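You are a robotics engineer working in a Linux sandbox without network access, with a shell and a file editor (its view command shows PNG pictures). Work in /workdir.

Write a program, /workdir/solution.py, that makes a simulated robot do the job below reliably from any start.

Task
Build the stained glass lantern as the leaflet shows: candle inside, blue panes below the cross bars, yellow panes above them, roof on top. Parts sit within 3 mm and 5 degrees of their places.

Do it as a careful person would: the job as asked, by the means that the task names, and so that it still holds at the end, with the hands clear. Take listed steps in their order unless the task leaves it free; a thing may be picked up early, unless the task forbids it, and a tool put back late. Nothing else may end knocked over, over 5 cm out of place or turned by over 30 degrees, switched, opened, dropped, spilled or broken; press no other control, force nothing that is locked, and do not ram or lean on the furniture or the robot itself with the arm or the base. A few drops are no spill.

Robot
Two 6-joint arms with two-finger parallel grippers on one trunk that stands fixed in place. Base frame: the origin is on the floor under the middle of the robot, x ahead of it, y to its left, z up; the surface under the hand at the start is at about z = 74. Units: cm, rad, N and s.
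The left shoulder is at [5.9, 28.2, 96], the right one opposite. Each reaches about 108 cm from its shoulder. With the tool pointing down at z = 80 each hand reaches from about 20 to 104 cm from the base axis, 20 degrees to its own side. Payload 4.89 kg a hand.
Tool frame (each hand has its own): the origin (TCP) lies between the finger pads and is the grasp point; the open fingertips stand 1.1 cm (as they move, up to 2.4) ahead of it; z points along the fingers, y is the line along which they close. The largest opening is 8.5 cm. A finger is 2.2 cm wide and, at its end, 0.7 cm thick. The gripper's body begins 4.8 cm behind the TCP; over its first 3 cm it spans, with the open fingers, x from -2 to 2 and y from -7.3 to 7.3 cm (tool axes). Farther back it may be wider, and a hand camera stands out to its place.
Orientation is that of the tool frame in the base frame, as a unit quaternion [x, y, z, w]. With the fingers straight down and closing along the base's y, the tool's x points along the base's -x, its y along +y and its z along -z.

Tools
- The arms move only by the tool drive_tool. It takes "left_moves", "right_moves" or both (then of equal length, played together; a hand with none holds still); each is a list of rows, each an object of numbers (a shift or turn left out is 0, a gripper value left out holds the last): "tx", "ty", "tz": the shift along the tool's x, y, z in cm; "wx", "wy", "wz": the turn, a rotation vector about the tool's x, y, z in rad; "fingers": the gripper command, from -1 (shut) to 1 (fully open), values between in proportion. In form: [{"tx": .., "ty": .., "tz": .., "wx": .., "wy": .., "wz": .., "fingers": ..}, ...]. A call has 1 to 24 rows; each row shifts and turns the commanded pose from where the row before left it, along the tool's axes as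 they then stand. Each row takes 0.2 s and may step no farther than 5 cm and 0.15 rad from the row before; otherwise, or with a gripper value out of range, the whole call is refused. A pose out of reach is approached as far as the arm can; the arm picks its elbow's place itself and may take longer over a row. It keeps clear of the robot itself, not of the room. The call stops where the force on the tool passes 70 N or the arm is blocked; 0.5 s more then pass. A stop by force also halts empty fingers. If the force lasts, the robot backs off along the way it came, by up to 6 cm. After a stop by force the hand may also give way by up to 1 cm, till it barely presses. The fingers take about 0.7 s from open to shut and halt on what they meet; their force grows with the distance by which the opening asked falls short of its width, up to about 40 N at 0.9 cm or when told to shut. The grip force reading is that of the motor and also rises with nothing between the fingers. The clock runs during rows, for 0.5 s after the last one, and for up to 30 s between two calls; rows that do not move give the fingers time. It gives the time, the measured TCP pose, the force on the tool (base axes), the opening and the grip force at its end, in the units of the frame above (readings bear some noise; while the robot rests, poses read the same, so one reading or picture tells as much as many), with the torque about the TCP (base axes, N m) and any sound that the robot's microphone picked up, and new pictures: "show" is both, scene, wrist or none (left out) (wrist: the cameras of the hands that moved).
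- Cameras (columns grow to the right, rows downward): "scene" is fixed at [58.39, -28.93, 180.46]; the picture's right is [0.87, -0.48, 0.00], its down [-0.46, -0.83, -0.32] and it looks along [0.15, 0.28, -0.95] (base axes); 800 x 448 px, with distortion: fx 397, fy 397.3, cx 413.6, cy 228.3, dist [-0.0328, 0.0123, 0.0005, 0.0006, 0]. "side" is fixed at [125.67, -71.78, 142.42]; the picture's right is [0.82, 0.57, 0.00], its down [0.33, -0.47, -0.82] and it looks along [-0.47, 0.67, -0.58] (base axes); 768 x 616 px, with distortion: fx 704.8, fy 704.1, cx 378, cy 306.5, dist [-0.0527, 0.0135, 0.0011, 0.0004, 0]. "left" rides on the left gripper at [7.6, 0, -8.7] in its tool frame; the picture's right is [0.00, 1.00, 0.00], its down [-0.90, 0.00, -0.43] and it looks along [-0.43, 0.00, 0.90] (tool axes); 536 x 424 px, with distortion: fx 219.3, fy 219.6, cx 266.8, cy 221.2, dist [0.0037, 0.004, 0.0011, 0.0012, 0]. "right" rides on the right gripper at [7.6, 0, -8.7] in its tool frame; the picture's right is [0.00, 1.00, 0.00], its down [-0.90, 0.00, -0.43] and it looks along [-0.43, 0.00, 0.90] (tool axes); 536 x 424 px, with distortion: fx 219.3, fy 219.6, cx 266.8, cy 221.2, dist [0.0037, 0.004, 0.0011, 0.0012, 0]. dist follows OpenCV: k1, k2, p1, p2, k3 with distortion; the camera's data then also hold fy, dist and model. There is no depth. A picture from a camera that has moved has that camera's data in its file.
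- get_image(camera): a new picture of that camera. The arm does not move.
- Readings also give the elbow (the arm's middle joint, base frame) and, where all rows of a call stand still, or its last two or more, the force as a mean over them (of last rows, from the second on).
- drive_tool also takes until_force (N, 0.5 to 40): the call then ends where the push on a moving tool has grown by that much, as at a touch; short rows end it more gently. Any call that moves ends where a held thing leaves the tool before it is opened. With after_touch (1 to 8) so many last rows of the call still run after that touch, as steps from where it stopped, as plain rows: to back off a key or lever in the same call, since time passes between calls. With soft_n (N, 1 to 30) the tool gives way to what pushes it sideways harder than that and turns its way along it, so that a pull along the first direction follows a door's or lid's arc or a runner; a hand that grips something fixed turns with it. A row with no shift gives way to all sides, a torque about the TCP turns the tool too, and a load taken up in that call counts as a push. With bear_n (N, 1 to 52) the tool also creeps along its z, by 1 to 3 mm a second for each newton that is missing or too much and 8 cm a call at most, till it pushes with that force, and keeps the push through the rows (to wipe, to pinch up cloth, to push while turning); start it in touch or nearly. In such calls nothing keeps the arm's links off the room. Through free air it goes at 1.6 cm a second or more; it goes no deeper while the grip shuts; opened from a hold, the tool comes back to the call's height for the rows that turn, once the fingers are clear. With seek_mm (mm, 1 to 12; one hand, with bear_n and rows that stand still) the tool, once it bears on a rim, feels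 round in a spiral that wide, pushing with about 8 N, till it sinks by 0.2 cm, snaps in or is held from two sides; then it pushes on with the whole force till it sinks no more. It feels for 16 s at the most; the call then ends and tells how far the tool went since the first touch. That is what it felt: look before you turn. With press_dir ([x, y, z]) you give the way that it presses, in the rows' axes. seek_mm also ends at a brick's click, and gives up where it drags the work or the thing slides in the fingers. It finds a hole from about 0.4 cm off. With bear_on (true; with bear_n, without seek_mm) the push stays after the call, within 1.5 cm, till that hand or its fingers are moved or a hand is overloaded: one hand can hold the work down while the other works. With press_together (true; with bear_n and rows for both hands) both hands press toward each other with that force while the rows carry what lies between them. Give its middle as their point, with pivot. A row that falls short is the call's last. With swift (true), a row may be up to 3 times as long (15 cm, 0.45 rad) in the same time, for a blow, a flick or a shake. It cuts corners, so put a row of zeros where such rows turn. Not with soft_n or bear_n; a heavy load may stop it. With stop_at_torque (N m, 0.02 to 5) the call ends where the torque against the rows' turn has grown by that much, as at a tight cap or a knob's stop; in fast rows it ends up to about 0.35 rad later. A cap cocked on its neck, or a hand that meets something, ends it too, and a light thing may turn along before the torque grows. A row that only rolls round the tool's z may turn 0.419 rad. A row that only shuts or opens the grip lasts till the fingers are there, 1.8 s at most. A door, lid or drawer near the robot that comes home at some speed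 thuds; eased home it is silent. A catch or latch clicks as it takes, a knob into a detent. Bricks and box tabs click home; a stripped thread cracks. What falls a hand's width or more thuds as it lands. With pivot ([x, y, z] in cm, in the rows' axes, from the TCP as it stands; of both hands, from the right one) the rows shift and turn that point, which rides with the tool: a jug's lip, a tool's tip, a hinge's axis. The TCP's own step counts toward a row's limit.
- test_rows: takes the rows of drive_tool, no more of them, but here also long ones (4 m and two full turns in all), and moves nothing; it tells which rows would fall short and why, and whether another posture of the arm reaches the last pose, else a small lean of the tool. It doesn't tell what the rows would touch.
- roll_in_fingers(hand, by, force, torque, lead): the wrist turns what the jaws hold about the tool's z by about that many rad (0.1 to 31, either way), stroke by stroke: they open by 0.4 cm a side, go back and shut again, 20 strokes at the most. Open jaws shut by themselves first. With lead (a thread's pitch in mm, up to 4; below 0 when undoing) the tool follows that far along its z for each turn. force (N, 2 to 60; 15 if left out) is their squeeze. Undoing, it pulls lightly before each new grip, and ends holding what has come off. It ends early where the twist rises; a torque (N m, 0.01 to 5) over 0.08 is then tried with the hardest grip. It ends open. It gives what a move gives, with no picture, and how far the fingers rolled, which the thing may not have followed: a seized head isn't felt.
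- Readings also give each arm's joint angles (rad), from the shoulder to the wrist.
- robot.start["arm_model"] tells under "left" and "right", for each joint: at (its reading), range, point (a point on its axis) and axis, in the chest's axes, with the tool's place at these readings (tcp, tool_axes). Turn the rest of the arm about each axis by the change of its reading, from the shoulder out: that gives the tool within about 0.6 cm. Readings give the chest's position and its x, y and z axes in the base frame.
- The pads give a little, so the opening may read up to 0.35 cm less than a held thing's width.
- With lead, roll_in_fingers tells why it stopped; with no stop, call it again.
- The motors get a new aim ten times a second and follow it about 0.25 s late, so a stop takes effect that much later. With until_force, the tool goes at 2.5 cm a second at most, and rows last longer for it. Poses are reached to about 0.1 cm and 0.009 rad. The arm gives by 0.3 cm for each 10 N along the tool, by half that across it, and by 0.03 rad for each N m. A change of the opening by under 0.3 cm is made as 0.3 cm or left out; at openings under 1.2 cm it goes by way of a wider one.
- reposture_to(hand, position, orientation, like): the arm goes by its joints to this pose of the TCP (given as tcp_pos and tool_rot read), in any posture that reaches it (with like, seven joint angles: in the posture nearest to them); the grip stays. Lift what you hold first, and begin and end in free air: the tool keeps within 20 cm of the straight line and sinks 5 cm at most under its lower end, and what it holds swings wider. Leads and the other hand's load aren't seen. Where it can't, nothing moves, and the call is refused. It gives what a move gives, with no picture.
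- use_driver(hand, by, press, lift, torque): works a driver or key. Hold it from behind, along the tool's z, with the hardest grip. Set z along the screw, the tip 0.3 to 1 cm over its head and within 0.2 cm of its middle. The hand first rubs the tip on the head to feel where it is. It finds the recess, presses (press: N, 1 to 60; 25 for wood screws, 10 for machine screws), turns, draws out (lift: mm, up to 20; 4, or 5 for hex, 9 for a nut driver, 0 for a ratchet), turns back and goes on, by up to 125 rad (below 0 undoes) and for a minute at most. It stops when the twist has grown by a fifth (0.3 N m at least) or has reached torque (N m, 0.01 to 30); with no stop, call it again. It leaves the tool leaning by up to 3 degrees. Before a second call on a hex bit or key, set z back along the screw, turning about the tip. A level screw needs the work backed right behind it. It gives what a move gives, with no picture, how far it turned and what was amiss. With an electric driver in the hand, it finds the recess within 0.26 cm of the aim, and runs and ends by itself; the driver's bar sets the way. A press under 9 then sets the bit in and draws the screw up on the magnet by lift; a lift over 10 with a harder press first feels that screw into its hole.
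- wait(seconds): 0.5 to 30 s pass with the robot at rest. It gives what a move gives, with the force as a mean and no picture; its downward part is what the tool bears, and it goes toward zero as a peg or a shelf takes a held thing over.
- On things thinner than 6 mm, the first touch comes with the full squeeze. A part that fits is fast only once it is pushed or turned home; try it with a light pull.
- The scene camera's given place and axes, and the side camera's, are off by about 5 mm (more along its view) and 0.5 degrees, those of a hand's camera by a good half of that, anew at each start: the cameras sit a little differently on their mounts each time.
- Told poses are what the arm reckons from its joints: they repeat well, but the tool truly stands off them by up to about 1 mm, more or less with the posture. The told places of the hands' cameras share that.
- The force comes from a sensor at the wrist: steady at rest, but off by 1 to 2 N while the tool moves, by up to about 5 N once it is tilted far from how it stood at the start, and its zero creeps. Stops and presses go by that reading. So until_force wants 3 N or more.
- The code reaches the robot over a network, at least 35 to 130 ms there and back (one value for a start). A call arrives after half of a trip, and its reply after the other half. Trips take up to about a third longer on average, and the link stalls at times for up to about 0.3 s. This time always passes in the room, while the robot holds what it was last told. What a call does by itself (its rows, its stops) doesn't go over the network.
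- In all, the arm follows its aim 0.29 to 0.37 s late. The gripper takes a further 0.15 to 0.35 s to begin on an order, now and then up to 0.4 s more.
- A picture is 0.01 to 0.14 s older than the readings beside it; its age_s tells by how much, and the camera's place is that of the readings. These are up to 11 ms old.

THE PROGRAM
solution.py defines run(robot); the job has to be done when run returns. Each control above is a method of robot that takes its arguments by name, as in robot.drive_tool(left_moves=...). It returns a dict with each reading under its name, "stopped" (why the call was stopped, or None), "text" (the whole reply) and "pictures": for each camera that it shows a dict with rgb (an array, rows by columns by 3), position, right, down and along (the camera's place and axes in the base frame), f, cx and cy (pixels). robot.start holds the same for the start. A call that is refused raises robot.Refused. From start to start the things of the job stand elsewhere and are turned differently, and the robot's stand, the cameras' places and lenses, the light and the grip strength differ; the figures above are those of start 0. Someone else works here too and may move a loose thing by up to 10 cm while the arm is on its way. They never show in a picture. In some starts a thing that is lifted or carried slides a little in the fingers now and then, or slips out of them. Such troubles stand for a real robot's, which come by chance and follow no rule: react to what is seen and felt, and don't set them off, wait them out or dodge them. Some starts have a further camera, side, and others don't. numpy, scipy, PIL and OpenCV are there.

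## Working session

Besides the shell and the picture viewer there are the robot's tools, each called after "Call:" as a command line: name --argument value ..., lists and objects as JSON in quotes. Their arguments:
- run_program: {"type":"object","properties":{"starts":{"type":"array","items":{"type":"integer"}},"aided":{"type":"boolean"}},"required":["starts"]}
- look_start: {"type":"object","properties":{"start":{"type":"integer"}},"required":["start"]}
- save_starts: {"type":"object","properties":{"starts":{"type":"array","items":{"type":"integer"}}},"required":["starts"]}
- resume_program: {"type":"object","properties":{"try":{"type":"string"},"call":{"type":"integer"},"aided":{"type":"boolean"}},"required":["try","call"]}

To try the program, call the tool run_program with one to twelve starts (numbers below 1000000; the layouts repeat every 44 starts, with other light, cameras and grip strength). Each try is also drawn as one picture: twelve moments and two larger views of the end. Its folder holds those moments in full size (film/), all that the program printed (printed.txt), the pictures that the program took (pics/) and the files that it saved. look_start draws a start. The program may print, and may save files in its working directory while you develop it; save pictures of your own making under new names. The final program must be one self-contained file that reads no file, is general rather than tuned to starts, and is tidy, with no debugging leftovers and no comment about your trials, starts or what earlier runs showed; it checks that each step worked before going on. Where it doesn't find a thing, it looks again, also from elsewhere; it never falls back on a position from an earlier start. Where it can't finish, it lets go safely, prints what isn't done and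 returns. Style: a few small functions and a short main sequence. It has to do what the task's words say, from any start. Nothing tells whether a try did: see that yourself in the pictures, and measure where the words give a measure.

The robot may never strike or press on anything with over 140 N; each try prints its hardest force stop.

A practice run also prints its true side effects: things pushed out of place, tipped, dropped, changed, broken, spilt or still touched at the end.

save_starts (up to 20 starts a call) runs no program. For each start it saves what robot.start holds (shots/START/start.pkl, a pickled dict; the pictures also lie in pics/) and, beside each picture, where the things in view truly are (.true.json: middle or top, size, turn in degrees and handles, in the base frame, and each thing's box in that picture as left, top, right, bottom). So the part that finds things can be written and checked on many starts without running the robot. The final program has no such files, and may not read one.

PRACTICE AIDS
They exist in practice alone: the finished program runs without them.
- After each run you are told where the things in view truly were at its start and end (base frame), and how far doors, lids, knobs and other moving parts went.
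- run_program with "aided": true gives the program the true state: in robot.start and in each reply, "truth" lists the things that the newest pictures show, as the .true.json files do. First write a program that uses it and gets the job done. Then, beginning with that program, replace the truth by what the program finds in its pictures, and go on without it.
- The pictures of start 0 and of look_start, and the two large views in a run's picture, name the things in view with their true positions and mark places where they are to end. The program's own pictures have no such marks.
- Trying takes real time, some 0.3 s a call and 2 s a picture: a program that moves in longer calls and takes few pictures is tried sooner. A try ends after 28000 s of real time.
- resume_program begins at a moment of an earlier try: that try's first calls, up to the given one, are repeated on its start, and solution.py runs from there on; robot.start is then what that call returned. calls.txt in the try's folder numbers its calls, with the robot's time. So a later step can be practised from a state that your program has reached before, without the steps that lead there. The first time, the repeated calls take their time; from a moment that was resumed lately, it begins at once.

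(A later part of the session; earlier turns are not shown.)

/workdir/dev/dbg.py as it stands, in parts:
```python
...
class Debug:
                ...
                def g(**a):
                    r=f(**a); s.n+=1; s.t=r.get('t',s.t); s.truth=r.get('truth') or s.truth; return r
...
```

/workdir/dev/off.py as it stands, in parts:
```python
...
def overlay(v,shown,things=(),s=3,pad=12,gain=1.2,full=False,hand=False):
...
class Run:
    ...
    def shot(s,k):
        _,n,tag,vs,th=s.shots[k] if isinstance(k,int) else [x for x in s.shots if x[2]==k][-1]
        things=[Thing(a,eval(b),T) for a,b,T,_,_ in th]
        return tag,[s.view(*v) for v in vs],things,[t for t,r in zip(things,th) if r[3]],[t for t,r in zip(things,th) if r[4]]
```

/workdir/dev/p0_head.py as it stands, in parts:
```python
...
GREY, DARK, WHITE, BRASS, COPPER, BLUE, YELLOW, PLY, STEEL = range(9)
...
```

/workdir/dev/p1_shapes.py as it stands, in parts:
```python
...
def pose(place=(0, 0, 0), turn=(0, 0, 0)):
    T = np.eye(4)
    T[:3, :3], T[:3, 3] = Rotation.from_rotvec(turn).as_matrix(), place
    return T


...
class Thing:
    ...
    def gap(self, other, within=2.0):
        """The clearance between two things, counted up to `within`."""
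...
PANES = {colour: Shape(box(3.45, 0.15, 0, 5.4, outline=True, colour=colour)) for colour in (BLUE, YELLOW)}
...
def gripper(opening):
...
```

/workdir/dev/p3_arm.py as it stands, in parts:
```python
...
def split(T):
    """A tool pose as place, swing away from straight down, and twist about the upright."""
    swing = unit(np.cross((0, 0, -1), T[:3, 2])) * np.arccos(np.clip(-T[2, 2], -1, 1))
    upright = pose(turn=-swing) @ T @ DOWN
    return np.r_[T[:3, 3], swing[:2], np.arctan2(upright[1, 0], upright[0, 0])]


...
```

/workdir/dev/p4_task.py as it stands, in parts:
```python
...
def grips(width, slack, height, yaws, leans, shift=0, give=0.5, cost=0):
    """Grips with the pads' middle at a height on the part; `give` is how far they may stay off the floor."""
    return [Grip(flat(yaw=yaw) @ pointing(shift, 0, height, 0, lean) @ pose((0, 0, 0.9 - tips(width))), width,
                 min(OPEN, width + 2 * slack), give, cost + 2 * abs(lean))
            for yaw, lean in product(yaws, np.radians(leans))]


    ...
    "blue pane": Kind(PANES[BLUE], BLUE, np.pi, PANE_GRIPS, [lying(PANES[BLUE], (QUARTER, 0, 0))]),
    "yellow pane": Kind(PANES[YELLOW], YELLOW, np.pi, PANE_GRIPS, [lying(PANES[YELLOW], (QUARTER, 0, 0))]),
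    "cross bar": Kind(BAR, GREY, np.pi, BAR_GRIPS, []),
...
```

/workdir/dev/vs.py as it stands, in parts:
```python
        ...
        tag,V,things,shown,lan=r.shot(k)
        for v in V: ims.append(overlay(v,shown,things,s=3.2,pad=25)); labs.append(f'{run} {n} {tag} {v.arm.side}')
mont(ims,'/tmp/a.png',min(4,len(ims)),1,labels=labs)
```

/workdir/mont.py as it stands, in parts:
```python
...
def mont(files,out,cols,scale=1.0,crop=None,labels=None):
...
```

View /tmp/a.png

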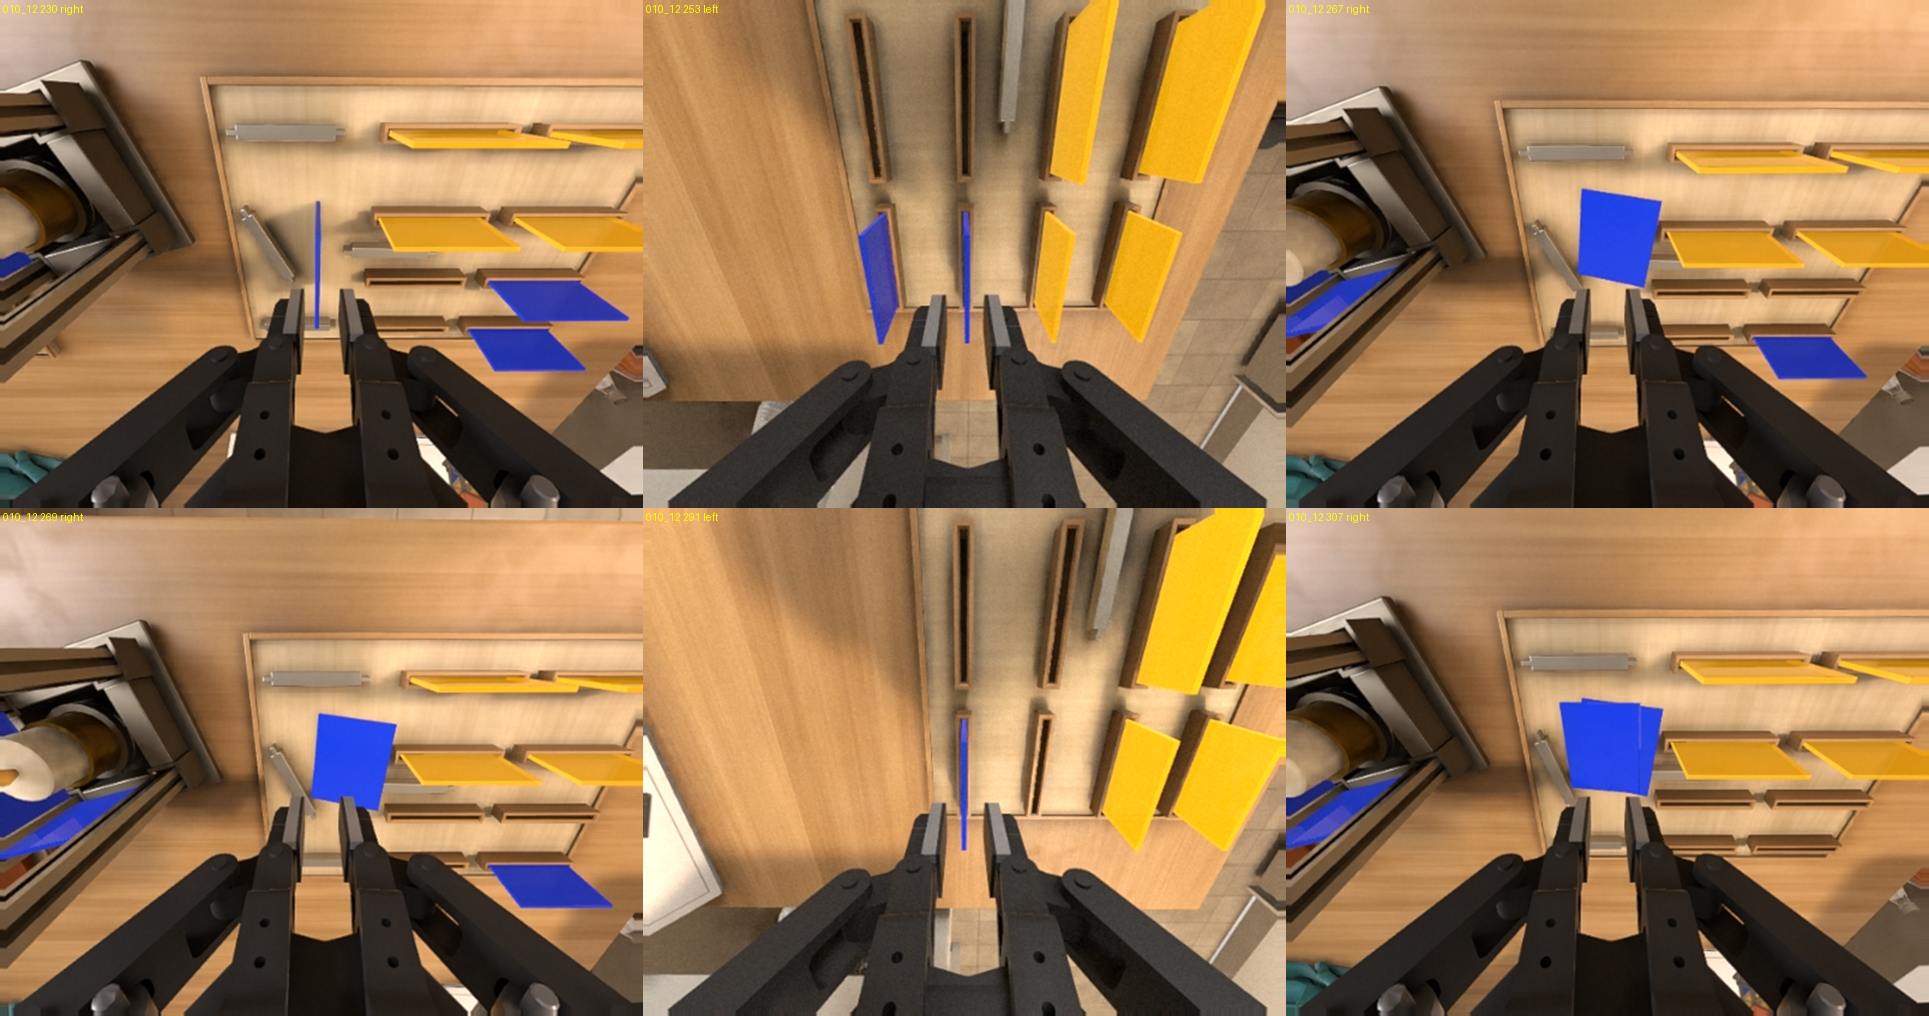

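```bash
cd /workdir/dev; ls ../shots | wc -l; ls ../shots/15 ../shots/15/pics; cat > g1.py <<'E'
from off import *
pane=Thing('p',PANES[BLUE],np.eye(4))
def H(g,o,back=0): return Thing('h',gripper(o),g.T@pose((0,0,-back)))
print(grips(.3,.75,4.3,[0],[45],2.6)[0].T)
for lean in (30,38,45,52,60):
  for shift,h in ((2.4,4.3),(2.7,4.3),(3.0,4.3),(2.7,3.8),(3.0,3.8),(2.7,3.3),(3.0,3.3)):
    row=[]
    for yaw,sg in ((0,-1),(0,1)):   # giver: camera outside / inside
      g1=grips(.3,.75,h,[yaw],[-sg*lean],sg*shift)[0]
      for y2 in (0,np.pi):
        for s2 in (0,.6):
          g2=grips(.3,.75,4.3,[y2],[0],-sg*s2*(1 if y2==0 else -1))[0]
          row.append(min(min(H(g1,.3).gap(H(g2,1.8,b)),H(g1,1.8,b).gap(H(g2,.3))) for b in (0,1,3)))
    print(lean,shift,h,np.array(row).round(1))
E
python g1.py
```

```text
40
../shots/15:
pics
start.pkl

../shots/15/pics:
000_left.json
000_left.png
000_left.true.json
000_right.json
000_right.png
000_right.true.json
000_scene.json
000_scene.png
000_scene.true.json
000_side.json
000_side.png
000_side.true.json
[[-0.707  0.    -0.707  3.661]
 [ 0.     1.     0.     0.   ]
 [ 0.707  0.    -0.707  5.361]
 [ 0.     0.     0.     1.   ]]
30 2.4 4.3 [-3.1 -3.4 -3.  -3.4 -3.1 -3.4 -3.1 -3.4]
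30 2.7 4.3 [-3.2 -3.5 -3.2 -3.5 -3.2 -3.5 -3.2 -3.5]
30 3.0 4.3 [-3.4 -3.5 -3.4 -3.5 -3.4 -3.5 -3.4 -3.5]
30 2.7 3.8 [-3.3 -3.4 -3.3 -3.4 -3.3 -3.4 -3.3 -3.4]
30 3.0 3.8 [-3.5 -3.5 -3.5 -3.5 -3.5 -3.5 -3.5 -3.5]
30 2.7 3.3 [-3.2 -3.5 -3.2 -3.5 -3.2 -3.5 -3.2 -3.5]
30 3.0 3.3 [-3.4 -3.4 -3.4 -3.4 -3.4 -3.4 -3.4 -3.4]
38 2.4 4.3 [-2.8 -3.  -2.5 -2.4 -2.5 -2.5 -2.8 -3. ]
38 2.7 4.3 [-3.  -3.1 -2.3 -2.6 -2.3 -2.7 -3.  -3.1]
38 3.0 4.3 [-3.  -3.1 -2.4 -2.7 -2.5 -3.  -3.  -3.1]
38 2.7 3.8 [-3.  -3.  -2.6 -2.9 -2.6 -2.9 -3.  -3. ]
38 3.0 3.8 [-3.1 -3.  -2.7 -3.1 -2.7 -3.1 -3.1 -3. ]
38 2.7 3.3 [-2.8 -3.1 -3.  -3.3 -3.  -3.3 -2.8 -3.1]
38 3.0 3.3 [-3.  -3.1 -3.1 -3.5 -3.1 -3.5 -3.  -3.1]
45 2.4 4.3 [-3.  -3.1 -3.  -3.1 -2.3 -2.4 -1.9 -2.1]
45 2.7 4.3 [-3.  -3.  -3.  -3.  -2.2 -2.6 -1.9 -2.3]
45 3.0 4.3 [-3.1 -2.9 -3.1 -2.9 -2.4 -2.6 -2.1 -2.5]
45 2.7 3.8 [-3.  -3.  -3.  -3.  -2.4 -2.3 -1.9 -2. ]
45 3.0 3.8 [-3.1 -2.9 -3.1 -2.9 -2.2 -2.2 -1.9 -2.2]
45 2.7 3.3 [-3.  -3.  -3.  -3.  -2.1 -2.  -2.  -1.9]
45 3.0 3.3 [-3.1 -2.9 -3.1 -2.9 -2.  -2.  -2.  -1.9]
52 2.4 4.3 [-3.1 -2.8 -3.1 -3.  -3.1 -3.  -2.  -2. ]
52 2.7 4.3 [-3.  -2.8 -3.1 -2.9 -3.1 -2.9 -1.9 -2. ]
52 3.0 4.3 [-2.8 -3.  -3.  -3.  -3.  -2.8 -2.  -1.9]
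52 2.7 3.8 [-3.  -2.8 -3.  -3.1 -3.  -3.1 -1.7 -2. ]
52 3.0 3.8 [-2.8 -3.  -3.1 -3.  -3.1 -3.  -1.9 -2. ]
52 2.7 3.3 [-3.  -2.8 -3.  -3.  -2.7 -3.  -1.8 -2. ]
52 3.0 3.3 [-2.8 -3.  -2.9 -3.1 -2.9 -3.1 -2.  -2. ]
60 2.4 4.3 [-2.3 -2.9 -2.3 -2.9 -1.3 -1.6 -1.2 -1.6]
60 2.7 4.3 [-2.6 -3.  -2.6 -3.  -1.4 -1.8 -1.4 -1.8]
60 3.0 4.3 [-2.9 -3.1 -2.9 -3.1 -1.6 -1.9 -1.6 -1.9]
60 2.7 3.8 [-2.6 -3.  -2.6 -3.  -1.5 -1.8 -1.5 -1.8]
60 3.0 3.8 [-2.9 -3.1 -2.9 -3.1 -1.6 -1.9 -1.6 -1.9]
60 2.7 3.3 [-2.6 -2.7 -2.6 -2.7 -1.3 -1.7 -1.3 -1.7]
60 3.0 3.3 [-2.7 -2.7 -2.7 -2.7 -1.5 -1.9 -1.5 -1.9]
```

```bash
cd /workdir/dev; sed -i 's/\[-sg\*lean\]/[sg*lean]/' g1.py; python g1.py | tail -35; python - <<'E'
import json,glob,numpy as np
for s in range(40):
    T={}
    for f in glob.glob(f'/workdir/shots/{s}/pics/*.true.json'):
        d=json.load(open(f)); d=d if isinstance(d,list) else d.get('things',d)
        for t in d: T[(t['name'],*t['centre'])]=t
    if s==0: print(list(T.values())[0])
    P=np.array([k[1:] for k in T if k[0]=='lantern pane']); F=[k[1:3] for k in T if k[0]=='lantern foot']
    print(s,len(T),len(P),P.max(0)[:2],P.min(0)[:2],F,end=' | ' if s%2==0 else '\n')
E
```

```text
30 2.4 4.3 [-3.  -3.  -1.2 -1.3 -3.1 -3.  -3.1 -3. ]
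30 2.7 4.3 [-3.1 -2.8 -1.2 -1.3 -3.  -3.1 -3.1 -3.1]
30 3.0 4.3 [-3.  -2.7 -1.3 -1.2 -3.  -3.  -3.  -3. ]
30 2.7 3.8 [-3.  -3.  -1.2 -1.  -3.  -3.1 -3.  -3.1]
30 3.0 3.8 [-2.9 -3.1 -1.3 -0.8 -3.  -3.  -3.  -3.1]
30 2.7 3.3 [-2.9 -3.1 -1.3 -1.  -3.  -3.1 -3.  -3.1]
30 3.0 3.3 [-3.  -3.  -1.2 -0.7 -3.  -3.  -3.  -3. ]
38 2.4 4.3 [-2.8 -2.3 -0.8 -0.2 -2.9 -2.3 -2.9 -2.3]
38 2.7 4.3 [-2.5 -2.1 -0.5  0.1 -2.6 -2.  -2.6 -2.1]
38 3.0 4.3 [-2.3 -1.9 -0.2  0.3 -2.3 -1.7 -2.3 -1.9]
38 2.7 3.8 [-2.8 -2.4 -0.5  0.1 -2.6 -2.  -2.8 -2.4]
38 3.0 3.8 [-2.6 -2.2 -0.2  0.4 -2.3 -1.7 -2.6 -2.2]
38 2.7 3.3 [-2.5 -2.1 -0.2  0.1 -2.6 -2.  -2.6 -2.1]
38 3.0 3.3 [-2.3 -1.9 -0.1  0.3 -2.3 -1.7 -2.3 -1.9]
45 2.4 4.3 [-1.9 -1.5 -0.1  0.4 -1.3 -1.3 -1.9 -1.5]
45 2.7 4.3 [-1.7 -1.3  0.2  0.6 -1.3 -1.3 -1.7 -1.3]
45 3.0 4.3 [-1.5 -1.3  0.4  0.8 -1.3 -1.3 -1.5 -1.3]
45 2.7 3.8 [-1.4 -1.3  0.1  0.6 -1.3 -1.2 -1.4 -1.3]
45 3.0 3.8 [-1.3 -1.3  0.3  0.8 -1.3 -1.  -1.3 -1.3]
45 2.7 3.3 [-1.3 -1.2  0.2  0.6 -1.3 -1.3 -1.3 -1.3]
45 3.0 3.3 [-1.3 -1.2  0.4  0.8 -1.3 -1.3 -1.3 -1.3]
52 2.4 4.3 [-1.3 -1.2 -0.1  0.4 -1.1 -0.7 -1.3 -1.3]
52 2.7 4.3 [-1.3 -1.2  0.2  0.7 -1.  -0.4 -1.3 -1.3]
52 3.0 4.3 [-1.2 -1.   0.4  0.9 -0.7 -0.1 -1.3 -1.3]
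52 2.7 3.8 [-1.1 -1.3  0.2  0.6 -1.  -0.4 -1.3 -1.3]
52 3.0 3.8 [-1.3 -1.1  0.4  0.9 -0.7 -0.1 -1.3 -1.3]
52 2.7 3.3 [-1.3 -0.9  0.2  0.7 -1.  -0.4 -1.3 -1.3]
52 3.0 3.3 [-1.1 -0.7  0.4  0.9 -0.7 -0.1 -1.3 -1.3]
60 2.4 4.3 [-0.6 -0.3 -0.   0.4 -0.   0.4 -1.3 -1.3]
60 2.7 4.3 [-0.4 -0.1  0.3  0.7  0.3  0.7 -1.3 -1.3]
60 3.0 4.3 [-0.3  0.   0.4  0.9  0.4  0.9 -1.3 -1.3]
60 2.7 3.8 [ 0.   0.2  0.2  0.7  0.2  0.7 -1.3 -1.3]
60 3.0 3.8 [ 0.1  0.5  0.4  0.9  0.4  0.9 -1.3 -1.3]
60 2.7 3.3 [ 0.2  0.6  0.2  0.7  0.2  0.7 -1.3 -1.3]
60 3.0 3.3 [ 0.4  0.7  0.4  0.9  0.4  0.9 -1.3 -1.3]
{'name': 'lantern foot', 'centre': [88.4, -12.3, 75.6], 'size': [11.6, 11.6, 3.2], 'yaw': 85.0, 'tilt': 0, 'foot_top_z': [74.0, 77.2], 'box': [0, 253, 94, 315]}
0 16 6 [84.8 21.7] [69.2 12.5] [(88.4, -12.3)] | 1 16 6 [84.8 21.7] [69.2 12.5] [(81.7, -11.7)]
2 16 6 [84.8 16.7] [69.2  7.5] [(89.7, -14.8)] | 3 16 6 [84.9 17.7] [68.5  7.6] [(78.5, -15.8)]
4 16 6 [84.8 11.7] [69.2  2.5] [(85.1, -22.4)] | 5 16 6 [84.8 26.7] [69.2 17.5] [(80.0, -5.5)]
6 16 6 [84.8 16.7] [69.2  7.5] [(83.9, -17.2)] | 7 16 6 [90.2 16. ] [74.6  6.7] [(91.3, -16.5)]
8 16 6 [89.8  6.7] [74.2 -2.5] [(92.1, -24.7)] | 9 16 6 [85.8 16.6] [70.2  7.2] [(85.2, -16.8)]
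10 16 6 [90.8 21.5] [75.2 11.4] [(88.8, -12.7)] | 11 16 6 [89.5  7.2] [73.1 -3. ] [(90.1, -26.6)]
12 16 6 [89.9 27.6] [74.2 18.3] [(82.1, -5.8)] | 13 16 6 [86.6 17.8] [71.1  7.2] [(88.7, -16.2)]
14 16 6 [84.8 16.7] [69.2  7.5] [(77.9, -16.7)] | 15 16 6 [94.8 21.7] [79.2 12.5] [(90.9, -12.1)]
16 16 6 [84.8  6.7] [69.2 -2.5] [(86.3, -25.9)] | 17 16 6 [84.8 16.7] [69.2  7.5] [(88.7, -15.1)]
18 16 6 [86.5 12.7] [70.9  2.4] [(79.6, -20.5)] | 19 16 6 [85.6 17.7] [69.7  8.2] [(85.7, -17.2)]
20 16 6 [84.5 16.3] [68.8  7. ] [(81.2, -16.3)] | 21 16 6 [90.7 18. ] [75.1  7.7] [(88.3, -15.4)]
22 16 6 [85.8 16.6] [70.1  7.3] [(79.2, -16.1)] | 23 16 6 [90.7 22.7] [74.6 12.9] [(89.7, -12.0)]
24 16 6 [85.5 22.4] [69.6 12.8] [(83.2, -11.0)] | 25 16 6 [84.8  6.7] [69.2 -2.5] [(88.3, -25.8)]
26 16 6 [84.8 21.7] [69.2 12.5] [(86.6, -10.8)] | 27 16 6 [84.8 21.7] [69.2 12.5] [(89.2, -10.6)]
28 16 6 [84.8 16.7] [69.2  7.5] [(85.0, -14.3)] | 29 16 6 [89.8 11.7] [74.2  2.5] [(90.8, -21.8)]
30 16 6 [90.7 12.2] [75.2  2.2] [(91.9, -21.8)] | 31 16 6 [91.1 26.7] [75.5 17.3] [(83.2, -6.2)]
32 16 6 [84.8 16.7] [69.2  7.5] [(87.2, -15.8)] | 33 16 6 [89.8  6.7] [74.2 -2.5] [(91.7, -26.2)]
34 16 6 [87.  17.6] [71.5  6.5] [(89.1, -16.8)] | 35 16 6 [86.3 16.4] [70.7  6.6] [(84.4, -16.3)]
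36 16 6 [84.8 21.7] [69.2 12.5] [(85.8, -11.7)] | 37 16 6 [94.8 16.4] [79.2  7.1] [(90.1, -17.1)]
38 16 6 [84.8 21.7] [69.2 12.5] [(88.7, -11.4)] | 39 16 6 [84.9 12.1] [69.3  2.9] [(83.5, -21.2)]
```

```bash
cd /workdir/runs; for s in 0 1 2 3 5 7 8 12 13 15; do echo "== $s"; awk '/SETBACK/{exit} /measure/{m=$0} /lowered/{if(m!=""){print m " >> " $0}; m=""}' 010_start$s/out.txt | sed 's/\[ERR.*>>/>>/; s/ c[0-9]* */ /g; s/  */ /g; s/>> [0-9]* [0-9]*s lowered [a-z ]*left/>>/; s/ of .*//; s/[0-9]*s measure//' | paste - - | cut -c1-200; done; grep -h "grip .* 0 ->" 010_start*/out.txt | awk '{print $8}' | sort -n | uniq -c | awk '{printf "%s:%s ",$2,$1}'
```

```text
== 0
62  sleeve s 0.69 [0.02 0.01 0.005] [0.004] >> -0.02	82  andle s 0.60 [ 0.07 -0. -0.016] [-0.01] >> 0.03
102  post s 0.63 [-0.002 -0.014 -0.01 ] [-0.003] >> 0.02	124  post s 0.60 [ 0.048 0.005 -0.027] [-0.001] >> 0.03
143  post s 0.68 [-0.095 0. 0.014] [0.004] >> -0.01	163  post s 0.62 [ 0.195 0.011 -0.009] [-0.005] >> -0.01
183  blue pane s 0.38 [ 0.325 0.016 -0.145] [0.006] >> 0.87	225  blue pane s 0.59 [ 0.086 -0.012 -0.11 ] [0.008] >> 0.12
263  blue pane s 0.54 [ 0.058 -0.005 -0.093] [0.001] >> 0.10	299  blue pane s 0.45 [ 0.029 0.013 -0.142] [-0.003] >> 12.69
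316  blue pane s 0.36 [-0.096 0.017 0.234] [-0.082] >> 5.23	338  blue pane s 0.42 [-0.1 0.007 -0.424] [-0.225] >> 5.35
359  blue pane s 0.48 [ 0.269 -0. -0.102] [-0.171] >> 12.60	
== 1
46  sleeve s 0.59 [-0.024 -0.008 0.011] [-0.004] >> -0.01	66  andle s 0.41 [ 0.169 -0.004 0.352] [-0.011] >> 0.20
91  post s 0.55 [ 0.059 -0.002 0.004] [-0.004] >> -0.00	110  post s 0.56 [ 0.116 -0.015 -0.017] [-0.002] >> 0.03
132  post s 0.63 [0.057 0.001 0.021] [-0.004] >> -0.00	153  post s 0.58 [ 0.138 -0.012 -0.005] [-0.] >> -0.01
173  blue pane s 0.54 [ 0.489 0.008 -0.123] [-0.006] >> 0.08	210  blue pane s 0.50 [ 0.117 -0.017 0.282] [0.008] >> 0.07
246  blue pane s 0.46 [ 0.292 -0.014 -0.124] [-0.005] >> 12.75	261  blue pane s 0.58 [-0.27 -0.004 0.02 ] [-0.006] >> 5.51
280  blue pane s 0.59 [-0.009 0.004 -0.252] [-0.111] >> 12.86	296  blue pane s 0.47 [ 0.054 -0.007 -0.043] [0.003] >> 12.90
== 2
62  sleeve s 0.55 [0.036 0.014 0.009] [-0.001] >> 0.02	82  andle s 0.55 [0.03 0.009 0.014] [-0.01] >> 0.03
104  post s 0.49 [0.021 0.018 0.033] [-0.008] >> -0.04	123  post s 0.57 [0.077 0.012 0.014] [-0.002] >> -0.00
146  post s 0.59 [-0.02 0.009 0.023] [-0.011] >> -0.01	167  post s 0.56 [-0.173 0.016 0.007] [-0.007] >> 0.02
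190  blue pane s 0.60 [-0.015 -0.005 -0.098] [-0.007] >> 0.08	224  blue pane s 0.44 [-0.049 0.001 -0.101] [0.005] >> 0.07
257  blue pane s 0.53 [-0.042 0.01 0.004] [-0.003] >> 5.37	
== 3
46  sleeve s 0.57 [ 0.052 0.012 -0.039] [-0.002] >> 0.04	65  andle s 0.58 [0.014 0.002 0.003] [-0.011] >> 0.04
85  post s 0.51 [ 0.021 0.016 -0.018] [-0.003] >> -0.00	
== 5
46  sleeve s 0.48 [-0.004 -0.015 -0.041] [0.003] >> 0.05	64  andle s 0.52 [ 0.089 -0.008 -0.037] [-0.01] >> 0.10
85  post s 0.51 [-0.074 -0.007 -0. ] [-0.] >> 0.03	107  post s 0.51 [ 0.089 -0.017 0.024] [-0.006] >> -0.02
126  post s 0.62 [-0.028 -0.007 0.005] [-0.] >> 0.01	146  post s 0.62 [-0.038 -0.021 0.041] [-0.001] >> -0.02
183  blue pane s 0.69 [-0.128 -0.006 -0.075] [-0.002] >> 0.08	220  blue pane s 0.44 [-0.283 -0.005 -0.136] [0.004] >> 0.08
== 7
62  sleeve s 0.62 [0.054 0.006 0.021] [-0.007] >> -0.00	81  andle s 0.51 [ 0.036 -0. 0.004] [-0.008] >> 0.02
102  post s 0.50 [ 0.099 0.012 -0.069] [0.001] >> 0.08	124  post s 0.51 [ 0.281 -0.002 -0.332] [0.] >> 0.31
146  post s 0.52 [ 0.3 -0.01 -0.216] [-0.01] >> 0.23	171  post s 0.60 [ 0.14 0.012 -0.045] [0.004] >> 0.04
205  blue pane s 0.45 [ 0.038 0.011 -0.099] [0.] >> 0.10	242  blue pane s 0.60 [ 0.165 0.004 -0.092] [0.] >> 0.09
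279  blue pane s 0.53 [ 0.023 -0.006 -0.089] [-0.004] >> 5.49	298  blue pane s 0.30 [ 0.008 -0. 0.002] [0.003] >> 4.64
== 8
93  sleeve s 0.56 [ 0.021 0.014 -0.025] [-0.003] >> 0.05	111  andle s 0.51 [-0.047 0.009 -0.021] [-0.004] >> 0.04
131  post s 0.61 [-0.056 0.031 0.011] [-0.006] >> -0.00	152  post s 0.68 [-0.071 0.028 -0.027] [0.] >> 0.03
172  post s 0.70 [ 0.016 0.027 -0.011] [-0.01] >> -0.01	193  post s 0.59 [ 0.018 0.036 -0.021] [-0.006] >> 0.01
213  blue pane s 0.59 [ 0.093 -0.004 -0.102] [-0.006] >> 0.08	246  blue pane s 0.60 [ 0.114 0.008 -0.049] [0.01] >> 0.05
279  blue pane s 0.42 [ 0.124 0.014 -0.079] [-0.] >> 12.68	296  blue pane s 0.56 [-0.004 0.008 -0.019] [-0.002] >> 5.49
== 12
62  sleeve s 0.38 [ 0.041 -0.017 0.006] [-0.004] >> 0.20	83  andle s 0.44 [ 0.059 -0.011 -0.061] [-0.003] >> 0.06
103  post s 0.64 [ 0.074 -0.023 -0.017] [0.004] >> -0.01	125  post s 0.67 [ 0.05 -0.02 -0.029] [-0.003] >> 0.05
146  post s 0.55 [ 0.065 -0.033 -0.006] [-0.008] >> 0.02	166  post s 0.65 [-0.034 -0.02 -0. ] [0.001] >> -0.01
201  blue pane s 0.52 [ 0.097 -0.014 -0.027] [-0.001] >> 0.03	241  blue pane s 0.61 [-0.184 -0.011 0.001] [-0.002] >> 0.04
280  blue pane s 0.18 [1.13 0.01 1. ] [0.251] >> -0.86	
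== 13
62  sleeve s 0.56 [ 0.01 0.013 -0.009] [0.002] >> -0.00	81  andle s 0.60 [ 0.007 -0.002 -0.039] [-0.009] >> 0.07
103  post s 0.61 [-0.012 -0.001 -0.066] [0.003] >> 0.07	122  post s 0.58 [-0.02 0.002 0.012] [-0.003] >> -0.04
143  post s 0.54 [0.058 0.008 0.029] [-0.003] >> 0.00	162  post s 0.64 [ 0.038 -0.005 0.023] [-0.002] >> 0.01
184  blue pane s 0.51 [ 0.356 0.016 -0.116] [-0.003] >> 0.09	217  blue pane s 0.54 [ 0.126 0.004 -0.059] [0.001] >> 0.07
250  blue pane s 0.45 [ 0.161 -0.002 -0.199] [0.006] >> 12.77	
== 15
62  sleeve s 0.51 [0.003 0.016 0.026] [0.007] >> -0.01	80  andle s 0.53 [0.058 0.006 0.022] [-0.005] >> -0.01
101  post s 0.57 [ 0.139 0.024 -0.032] [-0.003] >> 0.00	121  post s 0.44 [-0.488 0.029 0.007] [-0.004] >> 2.38
136  post s 0.59 [0.041 0.02 0.017] [0.004] >> 2.35	155  post s 0.59 [-0.002 0.009 -0.006] [-0.] >> 2.37
173  post s 0.59 [-0.031 0.003 -0.011] [0.002] >> 2.37	
0.0:2 0.27:16 0.28:8 0.29:32 0.31:1 0.88:3 1.39:2 1.4:20 1.41:17 1.5:2 2.83:4 2.85:3 2.88:1 3.24:2 3.25:1 3.28:2 3.33:3 3.34:1 3.36:1 3.92:1 3.93:1 3.99:2 4.0:5 4.01:1 6.88:1 
```

```bash
cd /workdir/runs; F='best_fit\|settle miss'; grep -v "$F" 010_start15/out.txt | sed -n '/install post/,/SETBACK/p' | cut -c1-170 | grep -v "drive\|grip .* [1-9].* ->" | tail -52 | head -30;  grep -v "$F" 010_start15/out.txt | sed -n '/SETBACK/,$p' | cut -c1-170 | grep  "install\|restage\|SETB\|lowered"|head -14; echo; grep -v "$F" 010_start8/out.txt | sed -n '/install cross/,$p' | cut -c1-170 | grep -v "drive" | head -22
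```

```text
196 317s c22   locate post r 0.24 0.33 at [ 88.12 -45.24  82.1 ] moved [ 0.167 -0.016  0.   ] 0.000 [ERR [ 0.119  0.056 -0.   ]]
199 322s c22    grip right 0 -> 1.41 F [0.4 1.2 1.3]
206 337s c25   locate foot r 0.25 0.32 at [ 81.13 -11.97  75.6 ] moved [ 0.009 -0.002  0.   ] -0.002 [ERR [0.026 0.026 0.   ]]
207 337s c26   side s 0.56 [-0.081  0.006 -0.039]
207 337s c26   measure post s 0.44 [0.071 0.011 0.011] [0.002] [ERR [ 0.058 -0.02  -0.001]] [ERR [0.027 0.011 0.   ]]
209 344s c26   lowered post left -0.04 of 2.40 [0 0] 4 [0.1 0.6 1.1]
212 347s c26   side s 0.60 [-0.082 -0.002 -0.01 ]
212 347s c26   seated post s 0.61 at0 0.59 h 3.5 [ERR [-0.008  0.042 -0.   ]]
213 351s c27 install post [ 87.97 -38.43  82.1 ] to [-3.8 -3.8  0.8]
216 356s c27   locate post r 0.25 0.34 at [ 88.13 -38.47  82.1 ] moved [ 0.158 -0.038  0.   ] -0.000 [ERR [ 0.132  0.033 -0.   ]]
219 363s c27    grip right 0 -> 1.41 F [0.  1.  1.2]
225 373s c27   locate foot r 0.23 0.23 at [ 81.12 -11.95  75.6 ] moved [-0.005  0.044  0.   ] -0.006 [ERR [0.02  0.055 0.   ]]
226 373s c28   side s 0.67 [-0.072  0.015  0.016]
226 373s c28   measure post s 0.65 [0.111 0.011 0.016] [0.003] [ERR [-0.026  0.037 -0.016]] [ERR [0.019 0.038 0.   ]]
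229 381s c28   lowered post left -0.04 of 2.40 [0 0] 4 [0.4 0.6 1.1]
232 384s c29   side s 0.68 [-0.076 -0.019  0.063]
232 384s c29   seated post s 0.74 at0 0.72 h 3.9 [ERR [0.038 0.022 0.   ]]
233 389s c29 install post [83.98 -3.43 81.5 ] to [-3.8  3.8  0.8]
237 395s c30   locate post r 0.23 0.31 at [83.35 -3.3  81.5 ] moved [-0.624  0.123 -0.   ] 0.217 [ERR [-0.048  0.198 -0.   ]]
240 401s c30   locate post r 0.21 0.28 at [83.56 -3.54 81.5 ] moved [ 0.147 -0.279 -0.   ] -0.195 [ERR [ 0.155 -0.043 -0.   ]]
243 407s c30    grip right 0 -> 1.41 F [-0.2  0.7  1.3]
249 418s c31   locate foot r 0.18 0.21 at [ 81.09 -11.94  75.6 ] moved [-0.028  0.021 -0.   ] 0.004 [ERR [-0.009  0.057  0.   ]]
250 418s c31   side s 0.62 [ 0.022  0.002 -0.017]
250 418s c32   measure post s 0.55 [-0.012  0.023  0.006] [-0.003] [ERR [-0.027  0.039  0.074]] [ERR [0.012 0.036 0.   ]]
254 427s c32   lowered post left 0.00 of 2.40 [0 0] 4 [0.3 0.7 0.8]
257 430s c32   side s 0.62 [ 0.004  0.002 -0.078]
257 430s c32   seated post s 0.63 at0 0.61 h 3.5 [ERR [-0.01  0.01  0.  ]]
259 438s c33  restage blue pane [89.58 12.55 77.3 ] by left to [80.98 -3.43 74.  ] [0.]
262 445s c34   locate blue pane r 0.54 0.65 at [89.58 12.57 77.3 ] moved [ 0.011 -0.004 -0.   ] -0.002 
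265 450s c34    grip left 0 -> 0.27 F [ 0.1 -0.3  0.4]
186 299s c21 SETBACK the post does not go in
192 312s c22 install post [ 87.95 -45.23  82.1 ] to [3.8 3.8 0.8]
209 344s c26   lowered post left -0.04 of 2.40 [0 0] 4 [0.1 0.6 1.1]
213 351s c27 install post [ 87.97 -38.43  82.1 ] to [-3.8 -3.8  0.8]
229 381s c28   lowered post left -0.04 of 2.40 [0 0] 4 [0.4 0.6 1.1]
233 389s c29 install post [83.98 -3.43 81.5 ] to [-3.8  3.8  0.8]
254 427s c32   lowered post left 0.00 of 2.40 [0 0] 4 [0.3 0.7 0.8]
259 438s c33  restage blue pane [89.58 12.55 77.3 ] by left to [80.98 -3.43 74.  ] [0.]
273 468s c35 install blue pane [80.98 -3.43 76.7 ] to [3.8 0.  3.2]
291 508s c38   lowered blue pane left 0.10 of 12.60 [0 0] 4 [0.  1.1 1.3]
296 520s c43  restage blue pane [89.59 21.75 77.3 ] by left to [80.98 -3.43 74.  ] [0.]
311 554s c46 install blue pane [80.98 -3.43 76.7 ] to [ 0.  -3.8  3.2]
329 589s c49   lowered blue pane left 0.08 of 12.60 [0 0] 4 [-0.6  1.   2. ]
334 601s c56 SETBACK no hand can take a blue pane

434 777s c58 install cross bar [ 74.2  -11.86  75.1 ] to [3.8 0.  8.6]
437 785s c58    grip right 2.1 -> 2.08 F [ 0.3 -0.2  0.4]
438 785s c59   locate cross bar r 0.32 0.36 at [ 74.19 -12.14  75.1 ] moved [-0.279  0.013 -0.   ] -0.006 
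441 790s c59    grip right 0 -> 0.88 F [ 0.4 -0.2  0.3]
447 805s c60   locate foot r 0.20 0.21 at [ 85.12 -25.63  75.6 ] moved [-0.489  0.577 -0.   ] 0.102 [ERR [-0.483  0.566  0.   ]]
448 805s c60   side s 0.34 [ 0.212  0.08  -0.452]
448 805s c61   measure cross bar s 0.38 [0.399 0.    0.123] [-0.094]  [ERR [-0.491  0.599  0.   ]]
450 809s c61   lowered cross bar left 7.37 of 7.20 [0 0] 4 [ 0.1 -0.2  0.8]
451 810s c61   lowered cross bar left 7.38 of 7.20 [0 0] 8 [-0.5  0.3  1.2]
454 814s c61   lowered cross bar left 7.32 of 7.20 [0 0] 4 [-0.3 -0.4  0.8]
455 816s c61   lowered cross bar left 7.32 of 7.20 [0 0] 8 [0.2 0.1 0.6]
458 820s c61   lowered cross bar left 7.39 of 7.20 [0.2 0] 4 [0.3 0.1 0.3]
459 822s c61   lowered cross bar left 7.38 of 7.20 [0.2 0] 8 [0.  0.1 1.5]
462 823s c61   locate foot r 0.23 0.26 at [ 85.01 -26.17  75.6 ] moved [-0.154 -0.553  0.   ] -0.085 [ERR [-0.594  0.034  0.   ]]
463 823s c62   side s 0.36 [ 0.079 -0.02   0.071]
463 823s c62   measure cross bar s 0.42 [-0.185 -0.003 -0.269] [0.138]  [ERR [-0.552  0.066  0.   ]]
465 827s c62   lowered cross bar left 7.59 of 7.20 [0 0] 4 [ 0.4 -0.1  1.1]
466 829s c62   lowered cross bar left 7.55 of 7.20 [0 0] 8 [ 0.3 -0.1  1.2]
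467 832s c62   lowered cross bar left 7.37 of 7.20 [0 0] 16 [ 0.5 -0.3  2. ]
471 837s c62   lowered cross bar left 7.40 of 7.20 [-0.2 0] 4 [0.6 0.1 1.3]
472 838s c62   lowered cross bar left 7.37 of 7.20 [-0.2 0] 8 [0.8 0.4 0.9]
475 842s c62   lowered cross bar left 7.29 of 7.20 [0 0.2] 4 [ 0.6 -0.3  0.6]
```

```bash
cd /workdir/runs; for k in sleeve candle "blue pane"; do echo "== $k"; grep -h "seated $k" 010_start*/out.txt | sed "s/.*seated $k//; s/\[ERR.*//" | paste - - - - -; done; grep -h "grip right 0 -> 1.5" -B4 010_start15/out.txt | cut -c1-160; cat ../dev/dims.py | head -30
```

```text
== sleeve
 s 0.57 at0 0.57 h 0.0 	 s 0.50 at0 0.50 h 0.0 	 s 0.56 at0 0.56 h 0.0 	 s 0.44 at0 0.35 h 2.6 	 s 0.56 at0 0.56 h 0.0 
 s 0.46 at0 0.28 h 2.6 	 s 0.37 at0 0.22 h -0.3 	 s 0.56 at0 0.34 h 2.7 	 s 0.39 at0 0.31 h 0.6 	 s 0.64 at0 0.64 h 0.0 
== candle
 s 0.57 at0 0.57 h 0.0 	 s 0.60 at0 0.41 h 0.1 	 s 0.57 at0 0.57 h 0.0 	 s 0.46 at0 0.46 h 0.0 	 s 0.56 at0 0.34 h -0.1 
 s 0.61 at0 0.56 h 0.1 	 s 0.53 at0 0.53 h 0.0 	 s 0.49 at0 0.49 h 0.0 	 s 0.60 at0 0.60 h 0.0 	 s 0.66 at0 0.62 h -0.1 
== blue pane
 s 0.61 at0 0.61 h 0.0 	 s 0.45 at0 0.27 h -0.2 	 s 0.59 at0 0.59 h 0.0 	 s 0.63 at0 0.48 h -0.1 	 s 0.49 at0 0.36 h -0.1 
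 s 0.52 at0 0.39 h -0.1 	 s 0.75 at0 0.75 h 0.0 	 s 0.47 at0 0.33 h -0.2 	 s 0.66 at0 0.55 h 0.1 	 s 0.42 at0 0.07 h 1.4 
 s 0.67 at0 0.48 h -0.1 	 s 0.60 at0 0.19 h -0.2 	 s 0.39 at0 0.32 h -0.2 	 s 0.69 at0 0.54 h 0.1 	 s 0.61 at0 0.55 h -0.1 
 s 0.52 at0 0.52 h 0.0 	 s 0.42 at0 0.26 h 0.2 	 s 0.62 at0 0.49 h -0.2 	 s 0.69 at0 0.24 h 0.2 	 s 0.61 at0 0.61 h 0.0 
 s 0.60 at0 0.38 h -0.1 	 s 0.62 at0 0.62 h 0.0 	 s 0.59 at0 0.50 h 0.1 	 s 0.33 at0 0.13 h 1.0 	 s 0.70 at0 0.29 h 0.3 
exec(open('/workdir/dev/t1.py').read().split("if __name__")[0])
def seen_idx(v,thing,things):
    P,_=v.edges_of(thing,things); A=carry(thing.T,thing.shape.edges[:,:3])
    from scipy.spatial import cKDTree
    return cKDTree(np.c_[A,thing.shape.edges[:,3:6]@thing.T[:3,:3].T]).query(np.c_[P,_])[1] if len(P) else np.zeros(0,int)
def fitdims(make,th0,sig,cases,radii=(3,3,2,2,1.5,1.5),plays=()):
    """cases: list of (thing,views,things); plays solved jointly"""
    th=np.array(th0,float); sig=np.array(sig,float)*np.ones(len(th)); spread=np.concatenate([sig]+[p.spread for p in plays]); n=len(th)
    for rad in radii:
        S=make(*th); dS=[]
        for k in range(n):
            t=th.copy(); t[k]+=1e-5; e=make(*t).edges
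            dS.append((e[:,:3]-S.edges[:,:3])/1e-5 if e.shape==S.edges.shape else 0*S.edges[:,:3])
        dS=np.array(dS); J=[];O=[];Wt=[]
        for thing,views,things in cases:
            thing.shape=S
        for thing,views,things in cases:
            for v in views:
                i=seen_idx(v,thing,things)
                if not len(i): continue
                P=carry(thing.T,S.edges[i,:3]); o,w,sl=v.match(P,S.edges[i,3:6]@thing.T[:3,:3].T,rad)
                row=np.zeros((len(P),len(plays),6))
                for (k,play),(member,sign) in product(enumerate(plays),((thing,1),(v,-1))):
                    if member in play.members:
                        F=play.frame_of(member); row[:,k]+=sign*np.hstack([sl@F[:3,:3],np.cross(P-F[:3,3],sl)@F[:3,:3]])
                J.append(np.hstack([np.einsum('knj,nj->nk',dS[:,i]@thing.T[:3,:3].T,sl),row.reshape(len(P),-1)])); O.append(o); Wt.append(w)
        J,O,Wt=np.vstack(J),np.concatenate(O),np.concatenate(Wt); moved=np.concatenate([th-th0]+[p.moved for p in plays]); step=np.zeros(len(spread))
        for sc in (rad,rad/2,rad/3,rad/3):
            JW=J.T*(Wt/(1+((O-J@step)/sc)**2)); H=JW@J+np.diag(spread**-2); step=np.linalg.solve(H,JW@O-moved/spread**2)
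        th+=step[:n]
```

```bash
cd /workdir/dev; cat > v9.py <<'E'
from off import *
ims=[];labs=[]
for a in sys.argv[1:]:
    run,ns=a.split(':'); r=Run(run.replace('_','_start'))
    for n in ns.split(','):
        k=[i for i,s in enumerate(r.shots) if s[1]==int(n)][-1]
        tag,V,things,shown,lan=r.shot(k)
        v=V[0]; S=lan if 'foot' in tag else [t for t in things if t.name in('holder','tray','post','blue pane','yellow pane') and t not in lan and norm(t.middle-shown[0].middle)<20]
        ims.append(overlay(v,S,things,s=3.2,pad=15,gain=1.3)); labs.append(f'{run} {n} {tag} {v.arm.side}')
mont(ims,'/tmp/a.png',min(2,len(ims)),1,labels=labs)
E
python v9.py 010_1:209,245,163 010_3:96
```

```text
(no output)
```

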